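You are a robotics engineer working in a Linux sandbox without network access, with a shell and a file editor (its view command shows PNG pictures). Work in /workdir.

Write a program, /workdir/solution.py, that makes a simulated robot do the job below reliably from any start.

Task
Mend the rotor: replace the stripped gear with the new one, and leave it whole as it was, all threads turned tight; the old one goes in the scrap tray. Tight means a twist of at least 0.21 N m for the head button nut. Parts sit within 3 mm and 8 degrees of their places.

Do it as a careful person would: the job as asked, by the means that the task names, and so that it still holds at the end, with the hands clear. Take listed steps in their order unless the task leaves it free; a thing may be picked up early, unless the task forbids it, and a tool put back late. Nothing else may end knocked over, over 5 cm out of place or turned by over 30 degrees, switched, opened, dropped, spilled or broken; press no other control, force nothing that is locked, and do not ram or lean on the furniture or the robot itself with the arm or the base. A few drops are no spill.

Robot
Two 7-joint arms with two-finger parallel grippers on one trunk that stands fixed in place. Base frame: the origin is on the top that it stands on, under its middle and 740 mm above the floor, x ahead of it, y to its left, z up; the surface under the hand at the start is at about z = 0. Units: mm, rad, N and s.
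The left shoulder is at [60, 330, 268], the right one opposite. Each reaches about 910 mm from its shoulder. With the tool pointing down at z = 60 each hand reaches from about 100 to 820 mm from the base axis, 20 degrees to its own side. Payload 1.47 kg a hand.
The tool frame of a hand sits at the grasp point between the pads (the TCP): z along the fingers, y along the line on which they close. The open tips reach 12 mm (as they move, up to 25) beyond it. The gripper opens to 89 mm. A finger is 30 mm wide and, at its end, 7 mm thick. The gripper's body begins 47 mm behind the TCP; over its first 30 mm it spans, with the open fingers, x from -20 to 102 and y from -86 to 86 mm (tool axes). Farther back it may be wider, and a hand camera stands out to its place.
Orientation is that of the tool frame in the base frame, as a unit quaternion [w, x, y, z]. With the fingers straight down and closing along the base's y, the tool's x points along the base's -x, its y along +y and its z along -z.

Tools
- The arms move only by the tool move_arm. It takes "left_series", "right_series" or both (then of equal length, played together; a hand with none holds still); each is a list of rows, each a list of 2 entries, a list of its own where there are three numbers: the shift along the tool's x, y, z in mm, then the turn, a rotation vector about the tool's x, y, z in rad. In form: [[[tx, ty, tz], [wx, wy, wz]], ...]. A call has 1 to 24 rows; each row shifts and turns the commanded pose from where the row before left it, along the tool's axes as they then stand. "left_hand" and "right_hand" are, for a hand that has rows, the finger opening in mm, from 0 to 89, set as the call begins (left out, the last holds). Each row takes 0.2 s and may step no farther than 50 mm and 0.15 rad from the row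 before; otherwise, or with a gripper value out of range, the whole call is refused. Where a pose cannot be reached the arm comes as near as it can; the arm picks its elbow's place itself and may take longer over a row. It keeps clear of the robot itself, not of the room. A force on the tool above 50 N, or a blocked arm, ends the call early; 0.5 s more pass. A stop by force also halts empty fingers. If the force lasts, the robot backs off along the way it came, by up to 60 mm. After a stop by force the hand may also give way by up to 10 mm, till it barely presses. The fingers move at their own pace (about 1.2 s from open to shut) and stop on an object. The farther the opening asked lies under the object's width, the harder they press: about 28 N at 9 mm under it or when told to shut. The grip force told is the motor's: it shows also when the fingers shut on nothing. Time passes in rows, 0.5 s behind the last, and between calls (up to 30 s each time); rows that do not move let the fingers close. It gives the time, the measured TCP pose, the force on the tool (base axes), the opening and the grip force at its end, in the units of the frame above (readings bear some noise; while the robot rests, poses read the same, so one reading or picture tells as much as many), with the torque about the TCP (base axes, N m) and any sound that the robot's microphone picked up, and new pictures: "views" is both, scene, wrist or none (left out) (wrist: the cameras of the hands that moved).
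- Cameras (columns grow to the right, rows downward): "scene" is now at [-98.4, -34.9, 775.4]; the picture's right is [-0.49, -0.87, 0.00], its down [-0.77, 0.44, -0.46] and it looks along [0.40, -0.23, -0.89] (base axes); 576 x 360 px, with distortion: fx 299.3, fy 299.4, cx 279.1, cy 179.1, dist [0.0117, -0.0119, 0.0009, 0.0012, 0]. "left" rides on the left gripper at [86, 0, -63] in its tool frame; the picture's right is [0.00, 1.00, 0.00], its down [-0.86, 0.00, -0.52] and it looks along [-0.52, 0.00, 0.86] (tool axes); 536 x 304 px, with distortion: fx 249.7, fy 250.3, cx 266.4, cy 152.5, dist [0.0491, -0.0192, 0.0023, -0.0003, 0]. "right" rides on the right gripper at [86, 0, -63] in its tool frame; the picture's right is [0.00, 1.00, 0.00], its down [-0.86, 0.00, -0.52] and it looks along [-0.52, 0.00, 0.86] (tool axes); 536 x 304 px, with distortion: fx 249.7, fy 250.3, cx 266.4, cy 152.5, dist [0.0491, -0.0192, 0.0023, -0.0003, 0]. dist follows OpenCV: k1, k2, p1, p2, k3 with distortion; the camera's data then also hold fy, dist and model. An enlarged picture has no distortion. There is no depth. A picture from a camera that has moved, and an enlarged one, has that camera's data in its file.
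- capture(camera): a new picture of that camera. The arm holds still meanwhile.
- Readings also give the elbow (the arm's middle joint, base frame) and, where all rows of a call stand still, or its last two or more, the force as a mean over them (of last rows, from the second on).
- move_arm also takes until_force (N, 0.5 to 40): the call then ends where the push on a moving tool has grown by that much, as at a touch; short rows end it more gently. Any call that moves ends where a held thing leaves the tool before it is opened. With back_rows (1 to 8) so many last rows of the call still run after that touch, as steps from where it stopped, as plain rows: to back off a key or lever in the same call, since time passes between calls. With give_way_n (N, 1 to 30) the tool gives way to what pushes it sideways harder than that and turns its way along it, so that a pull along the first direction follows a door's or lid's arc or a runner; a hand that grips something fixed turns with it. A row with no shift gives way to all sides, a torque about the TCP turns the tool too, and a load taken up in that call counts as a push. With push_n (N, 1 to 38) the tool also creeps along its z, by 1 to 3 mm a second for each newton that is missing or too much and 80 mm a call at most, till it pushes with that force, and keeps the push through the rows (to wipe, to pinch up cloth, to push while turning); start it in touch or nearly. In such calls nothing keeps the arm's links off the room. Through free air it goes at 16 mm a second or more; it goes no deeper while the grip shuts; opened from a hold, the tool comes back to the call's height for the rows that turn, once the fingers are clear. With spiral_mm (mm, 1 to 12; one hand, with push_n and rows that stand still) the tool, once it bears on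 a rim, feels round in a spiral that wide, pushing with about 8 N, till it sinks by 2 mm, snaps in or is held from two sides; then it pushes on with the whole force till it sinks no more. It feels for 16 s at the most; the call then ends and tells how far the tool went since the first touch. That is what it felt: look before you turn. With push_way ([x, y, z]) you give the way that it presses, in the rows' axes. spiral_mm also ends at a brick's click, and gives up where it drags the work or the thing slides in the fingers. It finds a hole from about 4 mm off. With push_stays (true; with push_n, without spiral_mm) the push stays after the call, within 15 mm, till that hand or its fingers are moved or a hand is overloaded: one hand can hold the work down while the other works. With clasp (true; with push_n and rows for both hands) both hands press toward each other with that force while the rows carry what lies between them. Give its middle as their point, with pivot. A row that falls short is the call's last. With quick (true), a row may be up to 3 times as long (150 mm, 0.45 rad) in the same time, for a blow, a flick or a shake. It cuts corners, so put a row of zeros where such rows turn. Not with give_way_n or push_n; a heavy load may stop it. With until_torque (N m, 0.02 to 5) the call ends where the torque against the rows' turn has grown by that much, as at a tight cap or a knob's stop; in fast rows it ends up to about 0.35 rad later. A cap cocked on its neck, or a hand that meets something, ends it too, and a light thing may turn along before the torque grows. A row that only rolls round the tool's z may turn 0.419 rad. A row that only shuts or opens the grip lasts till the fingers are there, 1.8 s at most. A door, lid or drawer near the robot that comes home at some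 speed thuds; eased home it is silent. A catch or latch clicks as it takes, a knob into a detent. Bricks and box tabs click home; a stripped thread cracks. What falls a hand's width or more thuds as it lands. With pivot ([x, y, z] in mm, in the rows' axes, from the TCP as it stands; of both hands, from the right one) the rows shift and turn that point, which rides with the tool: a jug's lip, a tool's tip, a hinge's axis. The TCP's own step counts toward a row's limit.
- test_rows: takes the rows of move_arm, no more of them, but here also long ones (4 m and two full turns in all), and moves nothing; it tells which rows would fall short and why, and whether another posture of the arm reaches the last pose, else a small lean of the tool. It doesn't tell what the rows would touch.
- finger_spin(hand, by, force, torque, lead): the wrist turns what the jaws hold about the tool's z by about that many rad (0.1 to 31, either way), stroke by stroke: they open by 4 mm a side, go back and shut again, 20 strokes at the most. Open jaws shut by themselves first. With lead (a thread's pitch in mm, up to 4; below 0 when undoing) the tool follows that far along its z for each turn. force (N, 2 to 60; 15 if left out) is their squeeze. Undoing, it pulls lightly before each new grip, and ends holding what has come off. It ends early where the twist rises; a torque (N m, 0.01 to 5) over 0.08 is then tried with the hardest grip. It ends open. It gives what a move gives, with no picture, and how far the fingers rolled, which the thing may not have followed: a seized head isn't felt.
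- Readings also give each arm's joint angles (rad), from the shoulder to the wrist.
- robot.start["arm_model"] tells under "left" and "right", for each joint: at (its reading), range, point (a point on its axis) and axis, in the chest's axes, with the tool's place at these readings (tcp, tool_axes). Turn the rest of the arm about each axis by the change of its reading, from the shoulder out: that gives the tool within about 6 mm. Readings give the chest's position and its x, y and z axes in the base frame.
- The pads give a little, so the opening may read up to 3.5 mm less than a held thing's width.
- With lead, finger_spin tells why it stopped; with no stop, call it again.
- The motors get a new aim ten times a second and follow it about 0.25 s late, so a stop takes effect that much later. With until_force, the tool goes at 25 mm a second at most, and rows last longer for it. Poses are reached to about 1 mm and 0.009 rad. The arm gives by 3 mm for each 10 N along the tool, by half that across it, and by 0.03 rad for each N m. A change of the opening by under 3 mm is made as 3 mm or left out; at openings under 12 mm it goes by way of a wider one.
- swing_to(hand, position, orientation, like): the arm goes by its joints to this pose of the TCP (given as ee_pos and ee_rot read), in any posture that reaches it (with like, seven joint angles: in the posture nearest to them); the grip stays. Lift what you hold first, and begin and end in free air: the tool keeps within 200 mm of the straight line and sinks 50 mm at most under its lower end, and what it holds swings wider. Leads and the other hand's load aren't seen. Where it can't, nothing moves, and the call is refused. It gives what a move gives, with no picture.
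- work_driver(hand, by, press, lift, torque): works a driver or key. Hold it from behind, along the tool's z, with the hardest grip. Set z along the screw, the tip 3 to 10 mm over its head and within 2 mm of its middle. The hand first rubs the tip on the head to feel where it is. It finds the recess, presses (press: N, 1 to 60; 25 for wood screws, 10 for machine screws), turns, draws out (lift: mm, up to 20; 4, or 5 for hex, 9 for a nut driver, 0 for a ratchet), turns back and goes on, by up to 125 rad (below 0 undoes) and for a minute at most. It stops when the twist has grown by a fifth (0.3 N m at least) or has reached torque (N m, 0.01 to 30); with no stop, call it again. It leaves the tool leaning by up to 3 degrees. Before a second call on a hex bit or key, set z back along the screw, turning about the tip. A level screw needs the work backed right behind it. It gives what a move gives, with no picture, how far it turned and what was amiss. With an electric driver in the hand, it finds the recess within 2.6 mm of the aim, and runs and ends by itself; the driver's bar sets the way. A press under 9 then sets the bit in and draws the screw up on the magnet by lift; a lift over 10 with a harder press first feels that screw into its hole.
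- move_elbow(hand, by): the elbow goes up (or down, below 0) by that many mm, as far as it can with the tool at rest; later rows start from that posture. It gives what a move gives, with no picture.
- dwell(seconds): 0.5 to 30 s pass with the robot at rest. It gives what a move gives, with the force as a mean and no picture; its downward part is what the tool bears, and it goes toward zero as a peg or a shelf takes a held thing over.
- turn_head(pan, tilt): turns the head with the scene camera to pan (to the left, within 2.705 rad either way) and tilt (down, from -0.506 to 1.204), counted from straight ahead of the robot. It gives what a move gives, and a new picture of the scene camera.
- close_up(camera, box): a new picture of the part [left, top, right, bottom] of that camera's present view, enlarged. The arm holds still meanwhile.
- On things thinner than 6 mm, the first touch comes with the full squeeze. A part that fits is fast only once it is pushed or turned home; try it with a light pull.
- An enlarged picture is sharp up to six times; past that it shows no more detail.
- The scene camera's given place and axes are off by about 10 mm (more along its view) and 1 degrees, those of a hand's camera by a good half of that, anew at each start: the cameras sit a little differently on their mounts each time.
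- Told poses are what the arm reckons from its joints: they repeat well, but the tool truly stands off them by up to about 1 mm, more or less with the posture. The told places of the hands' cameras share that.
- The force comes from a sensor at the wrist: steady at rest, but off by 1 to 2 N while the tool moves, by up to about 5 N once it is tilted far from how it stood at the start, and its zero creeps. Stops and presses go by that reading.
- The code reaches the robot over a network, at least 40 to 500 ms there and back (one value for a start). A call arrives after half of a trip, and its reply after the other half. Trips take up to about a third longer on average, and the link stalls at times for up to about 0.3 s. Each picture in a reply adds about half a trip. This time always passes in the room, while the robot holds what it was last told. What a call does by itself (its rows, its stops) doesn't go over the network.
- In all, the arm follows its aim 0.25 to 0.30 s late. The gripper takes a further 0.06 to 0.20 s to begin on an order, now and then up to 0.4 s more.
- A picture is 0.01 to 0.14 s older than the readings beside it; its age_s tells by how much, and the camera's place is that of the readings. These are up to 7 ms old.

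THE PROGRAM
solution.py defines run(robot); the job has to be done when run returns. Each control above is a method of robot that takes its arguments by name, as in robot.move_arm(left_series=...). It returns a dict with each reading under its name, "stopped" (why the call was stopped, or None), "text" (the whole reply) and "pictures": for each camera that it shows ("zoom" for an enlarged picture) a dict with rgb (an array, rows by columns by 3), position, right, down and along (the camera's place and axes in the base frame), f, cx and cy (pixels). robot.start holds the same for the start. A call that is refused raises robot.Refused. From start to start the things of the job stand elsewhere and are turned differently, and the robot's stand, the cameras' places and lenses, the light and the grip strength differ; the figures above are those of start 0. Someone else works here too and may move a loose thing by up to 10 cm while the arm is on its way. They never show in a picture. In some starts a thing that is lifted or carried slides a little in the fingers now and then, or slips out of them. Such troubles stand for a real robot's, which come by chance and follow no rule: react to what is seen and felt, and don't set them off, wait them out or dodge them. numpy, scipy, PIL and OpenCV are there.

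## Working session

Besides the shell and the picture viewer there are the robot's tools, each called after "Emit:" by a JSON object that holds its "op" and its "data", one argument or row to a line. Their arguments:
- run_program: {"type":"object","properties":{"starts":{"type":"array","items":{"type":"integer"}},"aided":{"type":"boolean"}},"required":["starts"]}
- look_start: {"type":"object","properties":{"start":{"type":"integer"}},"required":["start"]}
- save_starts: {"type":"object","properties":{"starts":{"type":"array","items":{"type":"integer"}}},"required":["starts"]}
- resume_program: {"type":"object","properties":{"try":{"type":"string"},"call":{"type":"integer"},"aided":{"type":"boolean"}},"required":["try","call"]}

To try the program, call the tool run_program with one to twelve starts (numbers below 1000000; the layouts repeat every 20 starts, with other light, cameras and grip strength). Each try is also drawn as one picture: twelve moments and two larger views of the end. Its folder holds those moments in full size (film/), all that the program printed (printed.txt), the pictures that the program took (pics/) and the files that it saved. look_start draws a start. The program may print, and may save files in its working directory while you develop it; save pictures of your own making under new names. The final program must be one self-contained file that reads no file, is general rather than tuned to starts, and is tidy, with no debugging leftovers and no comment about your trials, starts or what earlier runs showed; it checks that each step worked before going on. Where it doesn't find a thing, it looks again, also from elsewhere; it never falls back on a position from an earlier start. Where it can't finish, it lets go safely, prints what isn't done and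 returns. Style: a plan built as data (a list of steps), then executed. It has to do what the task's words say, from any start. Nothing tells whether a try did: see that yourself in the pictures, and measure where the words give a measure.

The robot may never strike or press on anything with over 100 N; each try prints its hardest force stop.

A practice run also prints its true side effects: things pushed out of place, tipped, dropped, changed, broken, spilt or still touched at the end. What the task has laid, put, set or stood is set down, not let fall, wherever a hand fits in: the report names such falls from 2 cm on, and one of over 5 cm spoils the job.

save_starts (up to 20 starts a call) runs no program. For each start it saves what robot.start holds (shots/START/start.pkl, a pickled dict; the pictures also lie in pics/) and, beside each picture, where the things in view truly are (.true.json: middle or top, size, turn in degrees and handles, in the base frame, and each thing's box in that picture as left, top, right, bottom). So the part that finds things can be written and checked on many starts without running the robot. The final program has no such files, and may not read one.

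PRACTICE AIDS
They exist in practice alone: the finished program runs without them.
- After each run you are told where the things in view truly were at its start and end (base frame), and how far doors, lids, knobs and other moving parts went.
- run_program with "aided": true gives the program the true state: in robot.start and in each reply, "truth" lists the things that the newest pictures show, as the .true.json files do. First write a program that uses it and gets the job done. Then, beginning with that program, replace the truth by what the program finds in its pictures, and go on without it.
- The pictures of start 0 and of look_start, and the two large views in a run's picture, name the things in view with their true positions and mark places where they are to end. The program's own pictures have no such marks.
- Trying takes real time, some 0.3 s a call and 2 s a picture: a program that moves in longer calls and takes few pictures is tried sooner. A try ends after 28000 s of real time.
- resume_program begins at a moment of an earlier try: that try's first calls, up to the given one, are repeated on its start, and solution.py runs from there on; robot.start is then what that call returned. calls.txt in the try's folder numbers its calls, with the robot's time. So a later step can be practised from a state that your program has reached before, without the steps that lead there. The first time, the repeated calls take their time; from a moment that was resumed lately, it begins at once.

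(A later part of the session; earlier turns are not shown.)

```bash
cd /workdir; cat src/e_arm.py src/f1_bench.py
```

```text
# ---------------------------------------------------------------- the arm

CRUISE = 240.0
SHOULDER_HEIGHT = 268.0
REACH = 688.0  # from the shoulder to the back of the hand
ELBOW_ROOM = 220.0  # to be kept from a shoulder
STILL = np.zeros(6)


class Trouble(Exception):
    """Something kept a step from being done."""


class OutOfReach(Trouble):
    """The arm did not get all the way."""


def rows_along(path):
    """The shift and the turn from each pose of a path to the next."""
    moves = [inverse(a) @ b for a, b in zip(path, path[1:])]
    return np.array([np.append(move[:3, 3], turn_of(move)) for move in moves])


class Arm:
    def __init__(self, robot, side):
        self.robot, self.side = robot, side
        self.shoulder = np.array([60.0, 330.0 if side == "left" else -330.0])
        self.note(robot.start)
        self.aim = self.pose

    def note(self, reply):
        w, x, y, z = reply[self.side + "_ee_rot"]
        self.pose = frame(reply[self.side + "_ee_pos"], Rotation.from_quat([x, y, z, w]).as_rotvec())
        self.twist = reply[self.side + "_moment"][2]
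        self.gap = reply[self.side + "_finger_gap"]
        self.squeezing = reply[self.side + "_grasp_force"] > 6
        self.elbow, self.joints = np.array(reply[self.side + "_elbow"]), np.array(reply[self.side + "_joint angles"])
        self.stopped = reply.get("stopped")

    def bearing(self, point):
        return np.arctan2(*(point[1::-1] - self.shoulder[::-1]))

    def easy_heading(self, point):
        """The heading at which the wrist is in the middle of its range."""
        return self.bearing(point) + np.pi

    def wrist(self, tool):
        return wrap(heading_of(tool) - self.easy_heading(tool[:3, 3]))

    def within_reach(self, tool):
        """The nearest pose at that height with the arm neither stretched nor crowded by a shoulder or the trunk."""
        camera, body, back, other = (100, 0, -70), (0, 0, -150), (0, 0, -250), self.shoulder * (1, -1)
        height = carry(tool, back)[2] - SHOULDER_HEIGHT
        shortest, longest = np.interp(height, (60, 210), (205, 170)), np.sqrt(REACH ** 2 - height ** 2)
        for point, centre, least, most in ((back, other, ELBOW_ROOM, np.inf), (camera, other, 165, np.inf),
                                           (body, (0, 0), 120, np.inf), (back, self.shoulder, shortest, longest)):
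            out = np.append(carry(tool, point)[:2] - centre, 0)
            span = np.linalg.norm(out)
            tool = frame(out / span * (np.clip(span, least, most) - span)) @ tool
        return tool

    def strain(self, tool):
        """How far a pose lies outside of what the arm is sure to reach."""
        outward = (upright(0, 0, 0, -self.bearing(tool[:3, 3])) @ tool)[0, 2]  # would straighten the wrist
        return (distance(tool, self.within_reach(tool))
                + 300 * (max(abs(self.wrist(tool)) - 2.3, 0) + max(outward - 0.5, 0)))

    def manages(self, *goals):
        """Ask the robot whether it could go through these poses."""
        path = [self.aim]
        for goal in goals:
            way = self.line(path[-1], goal, 45)
            path += [way[len(way) // 3], way[2 * len(way) // 3], goal]
        reply = self.robot.test_rows(**{self.side + "_series": rows_along(path).reshape(-1, 2, 3).tolist()})
        return "fall short" not in reply["text"]

    def play(self, rows, gap=None, **options):
        """Run rows of a shift and a turn each; true if they ran to their end."""
        if gap is not None:
            options[self.side + "_hand"] = float(gap)
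        for first in range(0, len(rows), 24):
            batch = np.array(rows[first:first + 24], float)
            self.note(self.robot.move_arm(**{self.side + "_series": batch.reshape(-1, 2, 3).tolist()}, **options))
            for row in batch:
                self.aim = nudged(self.aim, row)
            if self.stopped:
                break
        off = inverse(self.pose) @ self.aim
        if self.stopped or "give_way_n" in options or "push_n" in options:
            self.aim = self.pose
        else:
            self.aim = self.pose @ frame(off[:3, 3].clip(-0.8, 0.8), turn_of(off).clip(-0.006, 0.006))
        return not self.stopped

    def line(self, start, goal, step):
        """Poses along a straight line, turning the way that the wrist can."""
        spin = self.wrist(goal) - self.wrist(start) + self.bearing(goal[:3, 3]) - self.bearing(start[:3, 3])
        lean = turn_of(inverse(start) @ frame(turn=-spin * UP) @ goal)
        count = int(np.ceil(max(distance(start, goal) / step, (abs(spin) + np.linalg.norm(lean)) / 0.14, 1)))
        path = []
        for share in np.linspace(0, 1, count + 1):
            path.append(frame(turn=share * spin * UP) @ start @ frame(turn=share * lean))
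            path[-1][:3, 3] = start[:3, 3] + share * (goal[:3, 3] - start[:3, 3])
        return path

    def go(self, goal, step=45.0, by_way_of=(), **options):
        path = [self.aim]
        for pose in [*by_way_of, goal]:
            path += self.line(path[-1], pose, step)[1:]
        return self.play(rows_along(path), **options)

    def move(self, goal, step=45.0, by_way_of=(), gap=None):
        """Move through free air."""
        arrived = self.go(goal, step, by_way_of, gap=gap)
        if arrived and distance(self.pose, goal) > 1.2:
            arrived = self.go(goal, step)
        if not arrived:
            raise Trouble(self.stopped)
        if distance(self.pose, goal) > 6:
            raise OutOfReach("a place is out of reach")

    def above(self, tool):
        return self.within_reach(at_height(tool, max(tool[2, 3], CRUISE)))

    def rise(self, step=45.0):
        if self.pose[2, 3] < CRUISE - 10:
            self.move(self.above(self.aim), step)

    def lift_elbow(self):
        """Bring the elbow over the arm's line, from where long moves do not wind up the shoulder."""
        if abs(np.sin(self.bearing(self.elbow) - self.bearing(carry(self.pose, (0, 0, -250))))
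               * np.linalg.norm(self.elbow[:2] - self.shoulder)) > 40:
            self.note(self.robot.move_elbow(hand=self.side, by=200))

    def wound_up(self):
        return np.abs(self.joints[[2, 4]]).max() > 1.7

    def travel(self, goal, gap=None):
        """Go over everything on the table to the goal."""
        self.rise()
        self.lift_elbow()
        if goal[2, 3] < CRUISE - 10:
            self.move(self.above(goal), gap=gap)
        self.move(goal, gap=gap)

    def feel(self, goal, force):
        """Go slowly toward the goal; true if something was touched on the way."""
        return not self.go(goal, until_force=force)

    def land(self, goal, beyond, force):
        """Go down, softly past the pose at which a touch is expected and by beyond at most; true if it came."""
        softly = [raised(goal, height) for height in range(4, -5, -1) if goal[2, 3] + height < self.aim[2, 3]]
        return not self.go(raised(goal, -beyond), by_way_of=softly, until_force=force)

    def grip(self, gap):
        self.play([STILL], gap)

    def grip_fixed(self, gap):
        """Close on something that cannot move, letting the hand centre itself on it."""
        self.play([STILL] * 8, gap, give_way_n=2)

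    def roll(self, angle, advance=0.0, **options):
        count = int(np.ceil(abs(angle) / 0.4))
        return self.play([(0, 0, advance / count, 0, 0, angle / count)] * count, **options)

    def press(self, rows, force, **options):
        """Run rows while pushing straight down."""
        self.play(rows, push_n=force, push_way=(-self.aim[2, :3]).tolist(), **options)

    def unwind(self, goal):
        """Rise, and swing to a high pose in a plain posture."""
        self.go(self.within_reach(at_height(self.aim, max(self.aim[2, 3], 400))))
        x, y, z, w = Rotation.from_matrix(goal[:3, :3]).as_quat().tolist()
        posture = [float(self.bearing(goal[:3, 3])), -0.5, 0.2, 2.3, 0.1, 1.2, float(-self.wrist(goal))]
        self.note(self.robot.swing_to(hand=self.side, position=goal[:3, 3].tolist(), orientation=[w, x, y, z],
                                      like=posture))
        self.aim = self.pose


class Eye:
    """The camera on an arm."""

    def __init__(self, arm, load):
        self.arm, self.load, self.lens = arm, load, Lens()
        data = arm.robot.start["pictures"][arm.side]
        self.mount = inverse(arm.pose) @ told_pose(data)
        self.focal, self.centre = data["f"], np.array([data["cx"], data["cy"]])
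        self.size = np.array(data["rgb"].shape[1::-1], float)

    def viewpoint(self, point, heading, span, elevation):
        """The tool pose from which the camera looks at a point from span away."""
        tool = pointing_down(heading, np.arcsin(self.mount[2, 2]) - elevation)
        camera = tool @ self.mount
        tool[:3, 3] = point - span * camera[:3, 2] - camera[:3, 3]
        return self.arm.within_reach(tool)

    def take(self, points):
        """A picture enlarged as far as it still shows all the points."""
        local = carry(inverse(self.arm.pose @ self.mount), points)
        pixels = (self.centre + self.focal * local[:, :2] / np.maximum(local[:, 2:], 1)).clip(0, self.size)
        half = self.size / 2 * np.clip((np.ptp(pixels, axis=0) / self.size).max(), 0.25, 1)
        middle = ((pixels.min(0) + pixels.max(0)) / 2).clip(half, self.size - half)
        reply = self.arm.robot.close_up(camera=self.arm.side, box=np.append(middle - half, middle + half).tolist())
        picture = Picture(reply["pictures"]["zoom"], self.arm.pose, self.arm.gap, self.lens)
        picture.load = self.load()
        return picture

    def take_shape(self, solids, pose, spare):
        points = carry(pose, corners(solids))
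        return self.take(np.concatenate([points + spare * np.array(way) for way in
                                         ((1, 0, 0), (-1, 0, 0), (0, 1, 0), (0, -1, 0))]))


# ---------------------------------------------------------------- what is where

# Points of the table to look at from high up, each with the elevation of the view.
LOOKOUTS = [(215, -130, 1.4), (130, 40, 1.1), (300, 120, 1.4), (300, -420, 1.4), (130, -300, 1.1), (320, -130, 1.2)]
FLOORS = np.arange(1, 50, 8)  # the levels at which a loose part is looked for
STACK = ["old gear", "collar", "bridge", "swashplate", "driver", "hub", "nut"]


class Bench:
    """Where the things are, and the looks that find this out."""

    def __init__(self, robot):
        self.arm = Arm(robot, "right")
        self.eye = Eye(self.arm, self.load)
        self.stand = self.board = self.clutter = None
        self.stack = {name: frame(SEATS[name] * UP) for name in STACK}  # poses in the stand's frame
        self.loose = {}
        self.missing = {}  # where the parts that are being looked for were last known to be
        self.shifts = cycle((0, 60, -60))  # so that a search is not repeated from the very same places
        self.held = self.hold = None  # the part in the fingers and its pose in the tool frame

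    def seat(self, name):
        return raised(self.stand, SEATS.get(name, 0))

    def carried(self):
        return self.arm.pose @ self.hold

    def rotor(self):
        return SHAPES["stand"] + [solid.moved(pose) for solid, pose in placed(self.stack)]

    def things(self, *without):
        things = {"stand": self.stand, **{name: self.stand @ pose for name, pose in self.stack.items()}, **self.loose}
        return {name: pose for name, pose in things.items() if name not in without}

    def load(self):
        return placed({self.held: self.carried()} if self.held else {})

    def in_view(self, *without):
        return placed(self.things(*without))

    def lookout(self, x, y, elevation):
        return self.eye.viewpoint(np.array([x, y, BOARD_TOP]), np.pi, 480, elevation)

    def look_from(self, viewpoint):
        """Go to a viewpoint, or as near to it as the arm gets."""
        with suppress(OutOfReach):
            if self.arm.wound_up():
                self.arm.rise()
                self.arm.unwind(self.lookout(*LOOKOUTS[0]))
            self.arm.travel(viewpoint)

    def overviews(self, near=()):
        """Pictures of the table from one place after another: first of the surroundings of some poses, then of all."""
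        for pose, turn in product(near, (-0.7, 0.7)):
            x, y = pose[:2, 3]
            self.look_at(np.array([x, y, BOARD_TOP]), turn, 400, 1.22)
            yield [self.eye.take([(x + dx, y + dy, BOARD_TOP) for dx in (-140, 140) for dy in (-140, 140)])]
        for x, y, elevation in np.add(LOOKOUTS, (0, next(self.shifts), 0)):
            self.look_from(self.lookout(x, y, elevation))
            yield [self.eye.take([(x + dx, y + side * dy, BOARD_TOP) for dx in (-130, 230) for dy in (-80, 420)])
                   for side in (-1, 1)]

    def look_at(self, point, turn, span, elevation):
        self.look_from(self.eye.viewpoint(point, self.arm.easy_heading(point) + turn, span, elevation))

    def rotor_views(self, stand, angles):
        """A picture of the whole rotor for each pair of a turn round it and an elevation."""
        pictures = []
        for turn, elevation in angles:
            self.look_at(stand[:3, 3] + 90 * UP, turn, 265, elevation)
            pictures.append(self.eye.take_shape(self.rotor() + SHAPES["stand"], stand, 8))
        return pictures

    def find_rotor(self, calibrate=False):
        """Find the stand's pose, and give the overview in which it was found."""
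        marker = next(name for name in ("hub", "bridge", "stand") if name in [*self.stack, "stand"])
        lift, solids, fine = SEATS.get(marker, 0), self.rotor(), (2, 2, 0.7, 0, 0, 0.03)
        for overview in self.overviews():
            if calibrate:
                self.eye.lens.balance(np.hstack([picture.rgb for picture in overview]))
            places = likely_places(SHAPES[marker], PERIODS[marker], [BOARD_TOP + lift], overview, [])
            places = [(score, turned(raised(pose, -lift), turn)) for score, pose in places for turn in (0, np.pi)]
            rough = best_of(solids, places, overview, [])
            if rough is None:
                continue
            rough = at_height(rough, BOARD_TOP)
            views = self.rotor_views(rough, ((-1.5, 1.03), (-0.5, 0.7), (0.2, 1.3), (1.5, 1.03)))
            rough, _ = fit(solids, rough, views, (10, 10, 0.7, 0, 0, 0.2), reach=14, calibrate=calibrate)
            fits = [fit(solids, turned(at_height(rough, BOARD_TOP), turn), views, fine, reach=3) for turn in (0, np.pi)]
            pose, agree = max(fits, key=lambda found: found[1])
            if agree > 0.45:
                pose, _ = fit(solids, at_height(pose, BOARD_TOP), views + overview, fine, reach=3, calibrate=calibrate)
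                self.stand = pose
                return overview
        raise Trouble("the rotor is nowhere to be seen")

    def rotor_in_place(self):
        """Check from where the hand is that the rotor has not been moved."""
        solids = self.rotor()
        picture = self.eye.take_shape(solids, self.stand, 8)
        pose, agree = fit(solids, self.stand, [picture], (3, 3, 0.5, 0, 0, 0.03), self.in_view("stand", *self.stack))
        return agree > 0.35 and distance(pose, self.stand) < 5

    def spot(self, name, pictures, levels=(BOARD_TOP,), near=None):
        """A thing's rough pose in the pictures, turned as like the remembered one as it can be; or None."""
        places = likely_places(SHAPES[name], PERIODS[name], levels, pictures, self.in_view(name), near)
        if name.endswith("side"):
            places += [(score, turned(pose, k * np.pi / 4)) for score, pose in places[:1] for k in range(1, 8)]
        pose = best_of(SHAPES[name], places, pictures, self.in_view(name, "tray") if near else [])
        known = self.loose.get(name, self.missing.get(name))
        return pose if pose is None or known is None else turned_like(pose, known, PERIODS[name])

    def search_for(self, name):
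        for pictures in self.overviews([self.loose[name]] if name in self.loose else []):
            pose = self.spot(name, pictures)
            if pose is not None:
                self.loose[name] = pose
                return
        raise Trouble(f"the {name} is nowhere to be seen")

    def look_round(self):
        """Note which loose things have been moved."""
        unseen = set(self.loose)
        for pictures in self.overviews():
            for name in sorted(unseen):
                pose = self.spot(name, pictures)
                if pose is not None:
                    unseen.remove(name)
                    if distance(pose, self.loose[name]) > 8:
                        self.loose[name] = pose
            if not unseen:
                return

    def floor_under(self, pose):
        """The height of what a thing at this place would stand on."""
        if "tray" in self.loose and np.abs(carry(inverse(self.loose["tray"]), pose[:3, 3]))[:2].max() < 66:
            return self.loose["tray"][2, 3] + TRAY_FLOOR
        return BOARD_TOP * (board_margin(self.board)[cells(pose[:3, 3])] > 0)

    def settled(self, name, pose, pictures):
        """The exact pose of a thing that may lie flat or lean; None if it does not fit."""
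        solids, others, turn = SHAPES[name], self.in_view(name, "tray"), 0.1 * (PERIODS[name] > 0)
        for _ in range(2):
            pose, agree = fit(solids, pose, pictures, (4, 4, 5, 0.15, 0.15, turn), others, reach=8)
        floor = BOARD_TOP if name == "tray" else self.floor_under(pose)
        flat = upright(*pose[:2, 3], floor, yaw_of(pose))
        flat, flat_agree = fit(solids, flat, pictures, (2, 2, 0.7, 0, 0, turn), others, reach=4)
        if flat_agree > min(agree - 0.2, 0.5):
            pose, agree = at_height(flat, floor), flat_agree
        if agree < 0.42:
            return None
        return pin_turned(pose, pictures) if name == "swashplate" else pose

    def close_views(self, name, pose, turns, elevation=1.22):
        pictures = []
        for turn in turns:
            self.look_at(pose[:3, 3], turn, 325, elevation)
            pictures.append(self.eye.take_shape(SHAPES[name], pose, 30))
        return pictures

    def identify(self, name):
        """Look for a part that may have fallen, and note it under the name of the way it lies."""
        lies = [name, *LIES.get(name, [])]
        last = {lie: self.loose.pop(lie) for lie in lies if lie in self.loose}
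        self.missing.update(last)
        for overview, shape in ((overview, lie) for overview in self.overviews(last.values()) for lie in lies):
            rough = self.spot(shape, overview)
            if rough is None:
                continue
            pictures, found = self.close_views(name, rough, (-1.5, 0, 1.5), 1.05), []
            for lie in lies:
                guess = self.spot(lie, pictures, FLOORS, (rough[:3, 3], 50))
                for turn in () if guess is None else (0, np.pi) if lie.endswith("side") else (0,):
                    pose = self.settled(lie, turned(guess, turn), pictures)
                    if pose is not None:
                        found.append((support(SHAPES[lie], pose, pictures, self.in_view("tray")), lie, pose))
            if found:
                _, lie, self.loose[lie] = max(found, key=lambda entry: entry[0])
                return
        raise Trouble(f"the {name} is nowhere to be seen")

    def locate(self, name):
        """Bring a loose thing's pose up to date, looking at it from two sides."""
        for turns in ((-0.9, 0.9), (-0.9, 0.9), (-1.6, 0.1), (-0.1, 1.6)):
            known = self.loose[name]
            pictures = self.close_views(name, known, turns)
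            pose = self.spot(name, pictures, FLOORS, (known[:3, 3], 70))
            if pose is None:
                self.search_for(name)
                continue
            exact = self.settled(name, pose, pictures) if distance(pose, known) < 25 else None
            self.loose[name] = pose if exact is None else exact
            if exact is not None:
                return
        raise Trouble(f"the {name} cannot be made out")

    def still_there(self, name):
        picture = self.eye.take_shape(SHAPES[name], self.loose[name], 8)
        pose, agree = fit(SHAPES[name], self.loose[name], [picture], (3, 3, 1, 0, 0, 0.05), self.in_view(name, "tray"))
        return agree > 0.3 and distance(pose, self.loose[name]) < 5

    def find_on_mast(self, name):
        """Look for a part on the mast and note how it sits; true if it is there."""
        self.stack.pop(name, None)
        pictures = self.rotor_views(self.stand, ((-1.0, 1.1), (1.0, 1.1)))
        levels = self.stand[2, 3] + np.arange(SEATS[name], MAST_TOP + 6, 4)
        solids, others = SHAPES[name], self.in_view(name)
        places = likely_places(solids, PERIODS[name], levels, pictures, others, (self.stand[:3, 3], 6))
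        guesses = [turned_like(pose, self.stand, PERIODS[name]) for _, pose in places] + [self.seat(name)]
        guesses = [upright(*self.stand[:2, 3], guess[2, 3], yaw_of(guess)) for guess in guesses]
        slack = (0.7, 0.7, 3, 0, 0, 0.1 * (PERIODS[name] > 0))
        fits = [fit(solids, guess, pictures, slack, others) for guess in guesses]
        pose, agree = max(fits, key=lambda found: found[1])
        if agree < 0.24:
            return False
        rise = pose[2, 3] - self.seat(name)[2, 3]
        pose = at_height(pose, self.seat(name)[2, 3] + rise * (rise > (0 if name == "nut" else 3)))
        if name == "swashplate":
            pose = next(found for found in (pin_turned(pose, pictures, 0.6), pose) if found is not None)
        self.loose.pop(name, None)
        self.stack[name] = upright(0, 0, pose[2, 3] - self.stand[2, 3], yaw_between(self.stand, pose))
        return True

    def on_its_seat(self, name, pose):
        period = 2 * np.pi if name == "swashplate" else PERIODS[name]
        return abs(pose[2, 3] - self.seat(name)[2, 3]) < 4 and abs(yaw_between(pose, self.stand, period)) < 0.12

    def sits_right(self, name):
        """Check from where the hand is that a part is on its seat."""
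        pictures = [self.eye.take_shape(SHAPES[name], self.seat(name), 10)]
        slack = (0.4, 0.4, 3, 0, 0, 0.1 * (PERIODS[name] > 0))
        pose, agree = fit(SHAPES[name], self.seat(name), pictures, slack, self.in_view(name))
        if name == "swashplate":
            pose = pin_turned(pose, pictures, 0.6)
        return pose is not None and agree > 0.3 and self.on_its_seat(name, pose)
```

```bash
cd /workdir; cat src/f2_hands.py
```

```text
# ---------------------------------------------------------------- handling

@dataclass
class Grasp:
    """A way to hold a part: its width there and the tool's pose in the part's frame, with angles in degrees.

    tips is the height of the finger tips over the part's foot. Only a proper grasp serves to mount the
    part or to tip it over; the others are for getting it out of a tight spot.
    """

    width: float
    tips: float
    heading: float = 0.0
    dip: float = 0.0
    lean: float = 0.0
    along: float = 0.0
    proper: bool = True

    @cached_property
    def tools(self):
        heading, dip, lean = np.radians((self.heading, self.dip, self.lean))
        tool = (frame((self.along, 0, self.tips), (lean, 0, 0)) @ pointing_down(heading, dip)
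                @ frame((-9 * bool(dip), 0, -tip_reach(self.width))))
        return [tool, upright(0, 0, 0, np.pi) @ tool]


# The first grasp of each part is the usual one. Low parts are taken aslant, so that the mast passes
# beside the gripper's body.
HUB_ENDS = [Grasp(width, 3, along=side * along, proper=False) for width, along in ((18, 33), (15.4, 63))
            for side in (-1, 1)]
GRASPS = {
    "nut": [Grasp(32, 4.5)],
    "hub": [Grasp(24, 3), Grasp(24, 3, along=10), Grasp(24, 3, along=-10), Grasp(24, 13.5), *HUB_ENDS],
    "driver": [Grasp(31, 2.5), Grasp(24, 2.5, 65, proper=False)],
    "swashplate": [Grasp(44, 6.5, -90), *[Grasp(15.4, 18.7, heading, proper=False) for heading in range(0, 180, 30)]],
    "bridge": [Grasp(30, 1.8, along=-35), Grasp(30, 1.8, along=-50),
               *[Grasp(30, 1.8, along=along, proper=False) for along in (28, 45)]],
    "collar": [Grasp(21, 4.8, -90, dip=32), Grasp(21, 3, proper=False)],
    "old gear": [Grasp(27.3, 13, -90, dip=32), Grasp(27.3, 11, proper=False)],
    "new gear": [Grasp(27.3, 13, -90, dip=32), Grasp(27.3, 11, proper=False)],
    "nut on its side": [Grasp(16, 11), Grasp(32, 11, 90, proper=False)],
    "nut on its back": [Grasp(32, 4.8, dip=32), Grasp(32, 4.5, proper=False)],
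    "hub on its side": [Grasp(20, 12), *HUB_ENDS],
    "hub on its back": [*[Grasp(18, 6, lean=15, along=along) for along in (33, -33)], Grasp(24, 3, proper=False),
                        *HUB_ENDS],
    "driver on its side": [Grasp(14, 11)],
    "driver on its back": [Grasp(31, 4.8, dip=32), Grasp(31, 2.5, proper=False), Grasp(24, 2.5, -65, proper=False)],
    "swashplate on its side": [Grasp(22, 16)],
    "swashplate on its back": [Grasp(44, 12, dip=32), Grasp(44, 12, proper=False)],
    "collar on its side": [Grasp(13.5, 10), Grasp(21, 6, 90, proper=False)],
}
for grasps in GRASPS.values():  # close by its shoulder, the hand only gets down aslant
    grasps += [replace(grasp, tips=grasp.tips + 2, dip=28, proper=False) for grasp in grasps if not grasp.dip]

# The turns, in degrees about a lying part's own axes, that tip it on toward standing upright.
TIPS = {lie: [(-50, 0, 0)] if lie.endswith("side") else [(0, 90, 0), (0, -90, 0)] for lie in sum(LIES.values(), [])}
TIPS["hub on its back"] = [(70, 0, 0), (-70, 0, 0)]
WIDE, NARROW, LOOSE = 14.0, 8.0, 4.0  # how much the open fingers have to spare
CARRYING = 28.0  # the length of a row with a part in the fingers
LOW = 52.0  # the height at which a carried part clears all the loose ones
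ROUND = ("nut", "collar", "old gear", "new gear", "nut on its back", "swashplate on its back")


class Handler(Bench):
    """Takes parts up and puts them down."""

    def __init__(self, robot):
        super().__init__(robot)
        self.grasp = None
        self.failed = []  # tool poses that were tried since the last grasp or release that went well

    def room(self, *without, more=()):
        return Room(placed(self.things(*without)) + list(more), self.board, self.clutter)

    def usual_tool(self, name):
        """The tool's pose in a part's frame, from the side that is easier on the wrist at the mast."""
        return min(GRASPS[name][0].tools, key=lambda tool: abs(self.arm.wrist(self.seat(name) @ tool)))

    def serves(self, name, grasp, tool):
        return grasp.proper and (name in TIPS or self.arm.strain(self.seat(name) @ tool) < 1)

    def ranked_grasps(self, name):
        """Ways to take a loose part, best first: its pose turned within its symmetry, grasp, tool pose, opening."""
        room = self.room(name, *["tray"] * (name == "old gear"))
        turns = np.arange(0, 6.2, PERIODS[name] or np.pi / 12) if name in ROUND else [0]
        floor = carry(self.loose[name], corners(SHAPES[name]))[:, 2].min()
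        options = []
        for (rank, grasp), turn in product(enumerate(GRASPS[name]), turns):
            pose = turned(self.loose[name], turn)
            for tool, spare in product(grasp.tools, (WIDE, NARROW)):
                hand = carry(pose @ tool, hand_points(grasp.width + spare))
                lift = max(floor + 1.3 - hand[:, 2].min(), 0)
                goal = raised(pose @ tool, lift)
                cost = (0.3 * rank + 0.6 * (spare == NARROW) + 0.5 * lift + 2 * (not self.serves(name, grasp, tool))
                        + 0.4 * self.arm.strain(goal) + 0.3 * abs(self.arm.wrist(goal))
                        + 0.5 * abs(self.arm.wrist(self.seat(name) @ tool))
                        + 4 * sum(alike(goal, other) for other in self.failed))
                if lift < 6:
                    merit = min(room.around(hand + lift * UP), 7) - cost
                    options.append((merit, pose, grasp, goal, grasp.width + spare))
        return [option[1:] for option in sorted(options, key=lambda option: -option[0])]

    def reaches(self, goal):
        return self.arm.manages(self.arm.above(self.arm.aim), self.arm.above(goal), raised(goal, 45), goal)

    def best_grasp(self, name):
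        for pose, grasp, goal, opening in self.ranked_grasps(name)[:16]:
            if self.reaches(goal):
                return pose, grasp, goal, opening
        raise Trouble(f"the {name} is out of reach")

    def free_spot(self, name):
        """A pose on the board where the held part and the hand have room, now and when it is fetched."""
        more = []
        if "new gear" in self.loose:
            more = [(block("plain", (62, 108), (-24, 24), (-95, -47)), self.ranked_grasps("new gear")[0][2])]
        room, margin, tool = self.room(more=more), board_margin(self.board), inverse(self.hold)
        uses = [(tool, self.grasp)]
        if not (name in TIPS and self.grasp.proper):
            uses.append((self.usual_tool(name), GRASPS[name][0]))
        hand = np.concatenate([carry(pose, hand_points(grasp.width + WIDE)) for pose, grasp in uses])
        hand[:, 2] = hand[:, 2].clip(2)
        spots = GRID[::3, ::3][margin[::3, ::3] > 20]
        spots = np.c_[spots, np.full(len(spots), BOARD_TOP)]
        own, other = (np.linalg.norm(spots[:, :2] - self.arm.shoulder * (1, side), axis=1) for side in (1, -1))
        usable = (room.around(spots[:, None] + 2 * UP) > 14) & (np.minimum(own, other) > ELBOW_ROOM)
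        spots, crowding = spots[usable], 0.05 * (290 - own[usable]).clip(0)
        foot, options = foot_points(name), []
        for heading in np.pi + np.radians(np.arange(-90, 181, 15)):
            way = upright(0, 0, 0, heading - heading_of(tool))
            feet = spots[:, None] + carry(way, foot)
            space = np.min([room.around(feet), margin[cells(feet)].min(1) + 6,
                            room.around(spots[:, None] + carry(way, hand))], axis=0)
            stretch = np.linalg.norm((spots + carry(way @ tool, (0, 0, -250)))[:, :2] - self.arm.shoulder, axis=1)
            merit = (np.minimum(space, 26 if name in TIPS else 18) + 0.01 * spots @ (1, 0.6, 0) - crowding
                     - 0.06 * (np.abs(stretch - 425) - 165).clip(0))
            for index in np.argsort(-merit)[:60]:
                pose = frame(spots[index]) @ way
                wrist = max(abs(self.arm.wrist(pose @ use)) for use, _ in uses)
                if space[index] > 5 and wrist < 1.8 and self.arm.strain(raised(pose @ tool, 55)) < 1:
                    options.append((merit[index] - 0.2 * wrist - 6 * (wrist > 1.4), pose))
        tried = [goal @ self.hold for goal in self.failed]
        for _, pose in sorted(options, key=lambda option: -option[0]):
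            if len(tried) < 20 and all(distance(pose, other) > 40 or abs(yaw_between(pose, other)) > 0.4
                                       for other in tried):
                if self.reaches(pose @ tool):
                    self.failed.append(pose @ tool)
                    return pose
                tried.append(pose)
        raise Trouble(f"there is no room for the {name}")

    def check_grip(self):
        if not self.arm.squeezing:
            raise Trouble(f"the {self.held} has slipped from the fingers")

    def check_hold(self):
        """See whether the part has slid or turned in the fingers, and allow for it; false if it is not made out."""
        self.check_grip()
        name, believed = self.held, self.carried()
        picture = self.eye.take_shape(SHAPES[name], believed, 8)
        picture.load = []
        slack = (1, 1, 5, 0, 0.1 * (name == "bridge"), 0.1 * (name == "new gear"))
        pose, agree = fit(SHAPES[name], believed, [picture], slack, reach=8)
        if name == "swashplate" and self.grasp.proper:
            pose = pin_turned(pose, [picture], 0.6)
        if pose is None or agree < 0.4:
            return False
        change = inverse(believed) @ pose
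        slide, (_, pitch, turn) = change[2, 3], turn_of(change)
        if slide < -2:
            self.hold = self.hold @ frame((0, 0, slide), (0, pitch, 0))
        if abs(turn) > 0.02:
            self.hold = turned(self.hold, turn)
        return True

    def carry_to(self, goal):
        """Carry the held part to a tool pose as low as it can pass, so that it would not fall far."""
        self.arm.lift_elbow()
        room, lifts = self.room(), np.arange(0, 160, 8)
        points = np.concatenate([carry(self.hold, foot_points(self.held)), hand_points(self.arm.gap)])
        path = self.arm.line(self.arm.aim, at_height(goal, self.arm.aim[2, 3]), 20)
        path = [raised(tool, LOW - carry(tool, points)[:, 2].min()) for tool in path]
        path[1:-1] = map(self.arm.within_reach, path[1:-1])
        tight = [room.around(carry(tool, points) + (lifts[:, None, None] - 8) * UP) < 20 for tool in path]
        heights = maximum_filter1d([(lifts[blocked] + 8).max(initial=0) for blocked in tight], 3)
        heights = np.minimum(np.maximum.accumulate(heights), np.maximum.accumulate(heights[::-1])[::-1])
        path = [raised(tool, height) for tool, height in zip(path, heights)]
        self.arm.move(goal, CARRYING, [path[0], *map(self.arm.within_reach, path[1:-1]), path[-1]])

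    def close_on(self, name, grasp, fixed=False):
        (self.arm.grip_fixed if fixed else self.arm.grip)(grasp.width - 11)
        if not self.arm.squeezing or abs(self.arm.gap - grasp.width + 0.5) > 3:
            raise Trouble(f"the fingers did not find the {name}")
        self.grasp = grasp

    def let_go(self):
        self.arm.grip(self.grasp.width + WIDE - 2)
        self.held, self.failed = None, []

    def reach_down(self, name, goal):
        touched = self.arm.feel(goal, 5)
        if distance(self.arm.pose, goal) > (2.5 if touched else 4):
            raise Trouble(f"the fingers did not get down to the {name}")
        if touched:
            self.arm.go(raised(self.arm.aim, 1.5))

    def over_mast(self, name, tool, gap=None):
        """Go above a part's seat, with the rotor seen to be in its place."""
        if self.held:
            self.carry_to(at_height(self.seat(name) @ tool, CRUISE))
        else:
            self.arm.travel(at_height(self.seat(name) @ tool, CRUISE), gap)
        if not self.rotor_in_place():
            self.find_rotor()
            self.arm.travel(at_height(self.seat(name) @ tool, CRUISE), gap)

    def take_off(self, name):
        grasp, tool = GRASPS[name][0], self.usual_tool(name)
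        self.over_mast(name, at_height(self.stack[name], 0) @ tool, gap=grasp.width + WIDE)
        self.reach_down(name, self.stand @ self.stack[name] @ tool)
        self.close_on(name, grasp, fixed=True)
        self.held, self.hold = name, inverse(self.arm.pose) @ self.stand @ self.stack.pop(name)
        self.draw_off()

    def draw_off(self):
        """Lift the held part off the mast, easing it where it binds."""
        clear = self.arm.pose[2, 3] + self.stand[2, 3] + MAST_TOP + 10 - self.carried()[2, 3]
        for _ in range(8):
            bound = self.arm.pose[2, 3] < clear - 2 and self.arm.feel(at_height(self.arm.aim, clear), 9)
            if not bound:
                return
            self.arm.play([STILL] * 4, give_way_n=1)
            self.check_grip()
        raise Trouble(f"the {self.held} binds on the mast")

    def pick_up(self, name):
        self.locate(name)
        pose, grasp, goal, opening = self.best_grasp(name)
        self.failed.append(goal)
        across = goal[:3, 1]
        self.arm.travel(frame(45 * (UP - across[2] * across)) @ goal, opening)
        if not self.still_there(name):
            raise Trouble(f"the {name} is no longer where it was")
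        self.reach_down(name, goal)
        if not self.still_there(name):
            raise Trouble(f"the {name} is no longer where it was")
        self.close_on(name, grasp)
        self.failed.clear()
        off = inverse(self.arm.pose) @ goal
        self.held, self.hold = name, frame(off[:3, 3] * (1, 0, 1), turn_of(off) * (0, 1, 0)) @ inverse(goal) @ pose
        del self.loose[name]
        self.arm.move(raised(self.arm.aim, 20), step=10)
        self.check_grip()

    def get_hold(self, name):
        if name in self.stack:
            self.take_off(name)
        elif name in self.loose:
            self.pick_up(name)

    def set_down(self, pose):
        """Lower the held part until it stands at the pose, and let go of it."""
        name = self.held
        self.carry_to(raised(pose @ inverse(self.hold), LOW - BOARD_TOP))
        doubt = 5 if self.check_hold() else 25
        goal = pose @ inverse(self.hold)
        touched = self.arm.land(goal, 30, 2.5)
        self.check_grip()
        if not touched:
            raise Trouble(f"there is nothing under the {name}")
        if self.arm.pose[2, 3] > goal[2, 3] + doubt:  # something is in the way, or the part hangs lower than it seems
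            self.hold = inverse(self.arm.pose) @ at_height(self.carried(), pose[2, 3])
            raise Trouble(f"the {name} touched down too early")
        self.loose[name] = upright(*self.carried()[:2, 3], pose[2, 3], yaw_of(self.carried()))
        self.let_go()
        self.arm.move(raised(self.arm.aim, 40), step=20)
        if not self.still_there(name):
            self.locate(name)

    def take_properly(self, name):
        """Take a part in a grasp that serves for what is to come, putting it down in between where need be."""
        for _ in range(4):
            if self.held:
                self.set_down(self.free_spot(name))
            self.get_hold(name)
            if self.serves(name, self.grasp, inverse(self.hold)):
                return
        raise Trouble(f"there is no good grasp on the {name}")

    def tilt_hold(self):
        """Reckon the held part's foot to lie where it will be once the part is tipped past its balance."""
        name, tool = self.held, inverse(self.hold)
        tilt = min((frame(turn=np.radians(turn)) for turn in TIPS[name]), key=lambda tilt: (tilt @ tool)[2, 2])
        tilt = centred(SHAPES[name], tilt)
        lowest = carry(tilt @ tool, hand_points(self.grasp.width))[:, 2].min()
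        self.hold = self.hold @ inverse(raised(tilt, max(-lowest, 0)))

    def leave(self):
        """Lower the held part onto a free spot and draw the fingers back, leaving it to settle by itself."""
        goal = self.free_spot(self.held) @ inverse(self.hold)
        self.carry_to(raised(goal, LOW - BOARD_TOP))
        self.arm.feel(raised(goal, -5), 3)
        self.arm.grip(self.grasp.width + LOOSE)
        self.loose[self.held], self.held, self.failed = self.carried(), None, []
        self.arm.move(self.arm.aim @ frame((0, 0, -30)), step=4)

    def stand_up(self, name):
        """Tip a part that has fallen over until it stands upright."""
        for _ in range(6):
            lies = [lie for lie in LIES.get(name, []) if lie in self.loose]
            if not lies:
                return
            self.take_properly(lies[0])
            self.tilt_hold()
            self.leave()
            self.identify(name)
        raise Trouble(f"the {name} does not come to stand upright")

    def above_seat(self):
        return self.carried()[2, 3] - self.seat(self.held)[2, 3]

    def slide_on(self, name, rest=0.0):
        """Thread the held part onto the mast until it bears, rest above its seat."""
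        self.over_mast(name, inverse(self.hold))
        self.check_hold()
        self.arm.move(raised(self.seat(name), MAST_TOP + 10 - SEATS[name]) @ inverse(self.hold))
        wiggle = {"bridge": 0.02, "swashplate": 0.045, "hub": 0.045}.get(name, 0.0)
        for turn in (0, 0, 1, -1, 2, -2):
            if self.above_seat() < MAST_TOP - SEATS[name] + 5:
                line = turned(self.seat(name), turn * wiggle) @ inverse(self.hold)
                self.arm.feel(at_height(line, self.arm.pose[2, 3] + 4), 8)
            if self.sink(name, rest):
                return
        raise Trouble(f"the {name} does not go down to its seat")

    def sink(self, name, rest):
        """Lower the held part on the mast, feeling round wherever it catches; true if it got all the way."""
        for _ in range(6):
            before = self.above_seat()
            touched = self.arm.land(raised(self.arm.aim, rest - before), rest + 5, 4)
            self.check_grip()
            if not touched:
                raise Trouble(f"the {name} missed the mast")
            if self.above_seat() > rest + 2.2:
                at_tip = SEATS[name] + self.above_seat() > MAST_TOP - 16
                self.arm.press([STILL] * 4, 4, spiral_mm=4 if at_tip else 2)
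                self.check_grip()
            if self.above_seat() < rest + 2.2 or self.above_seat() > before - 1:
                break
        return self.above_seat() < rest + (4 if name == "nut" else 7)
```

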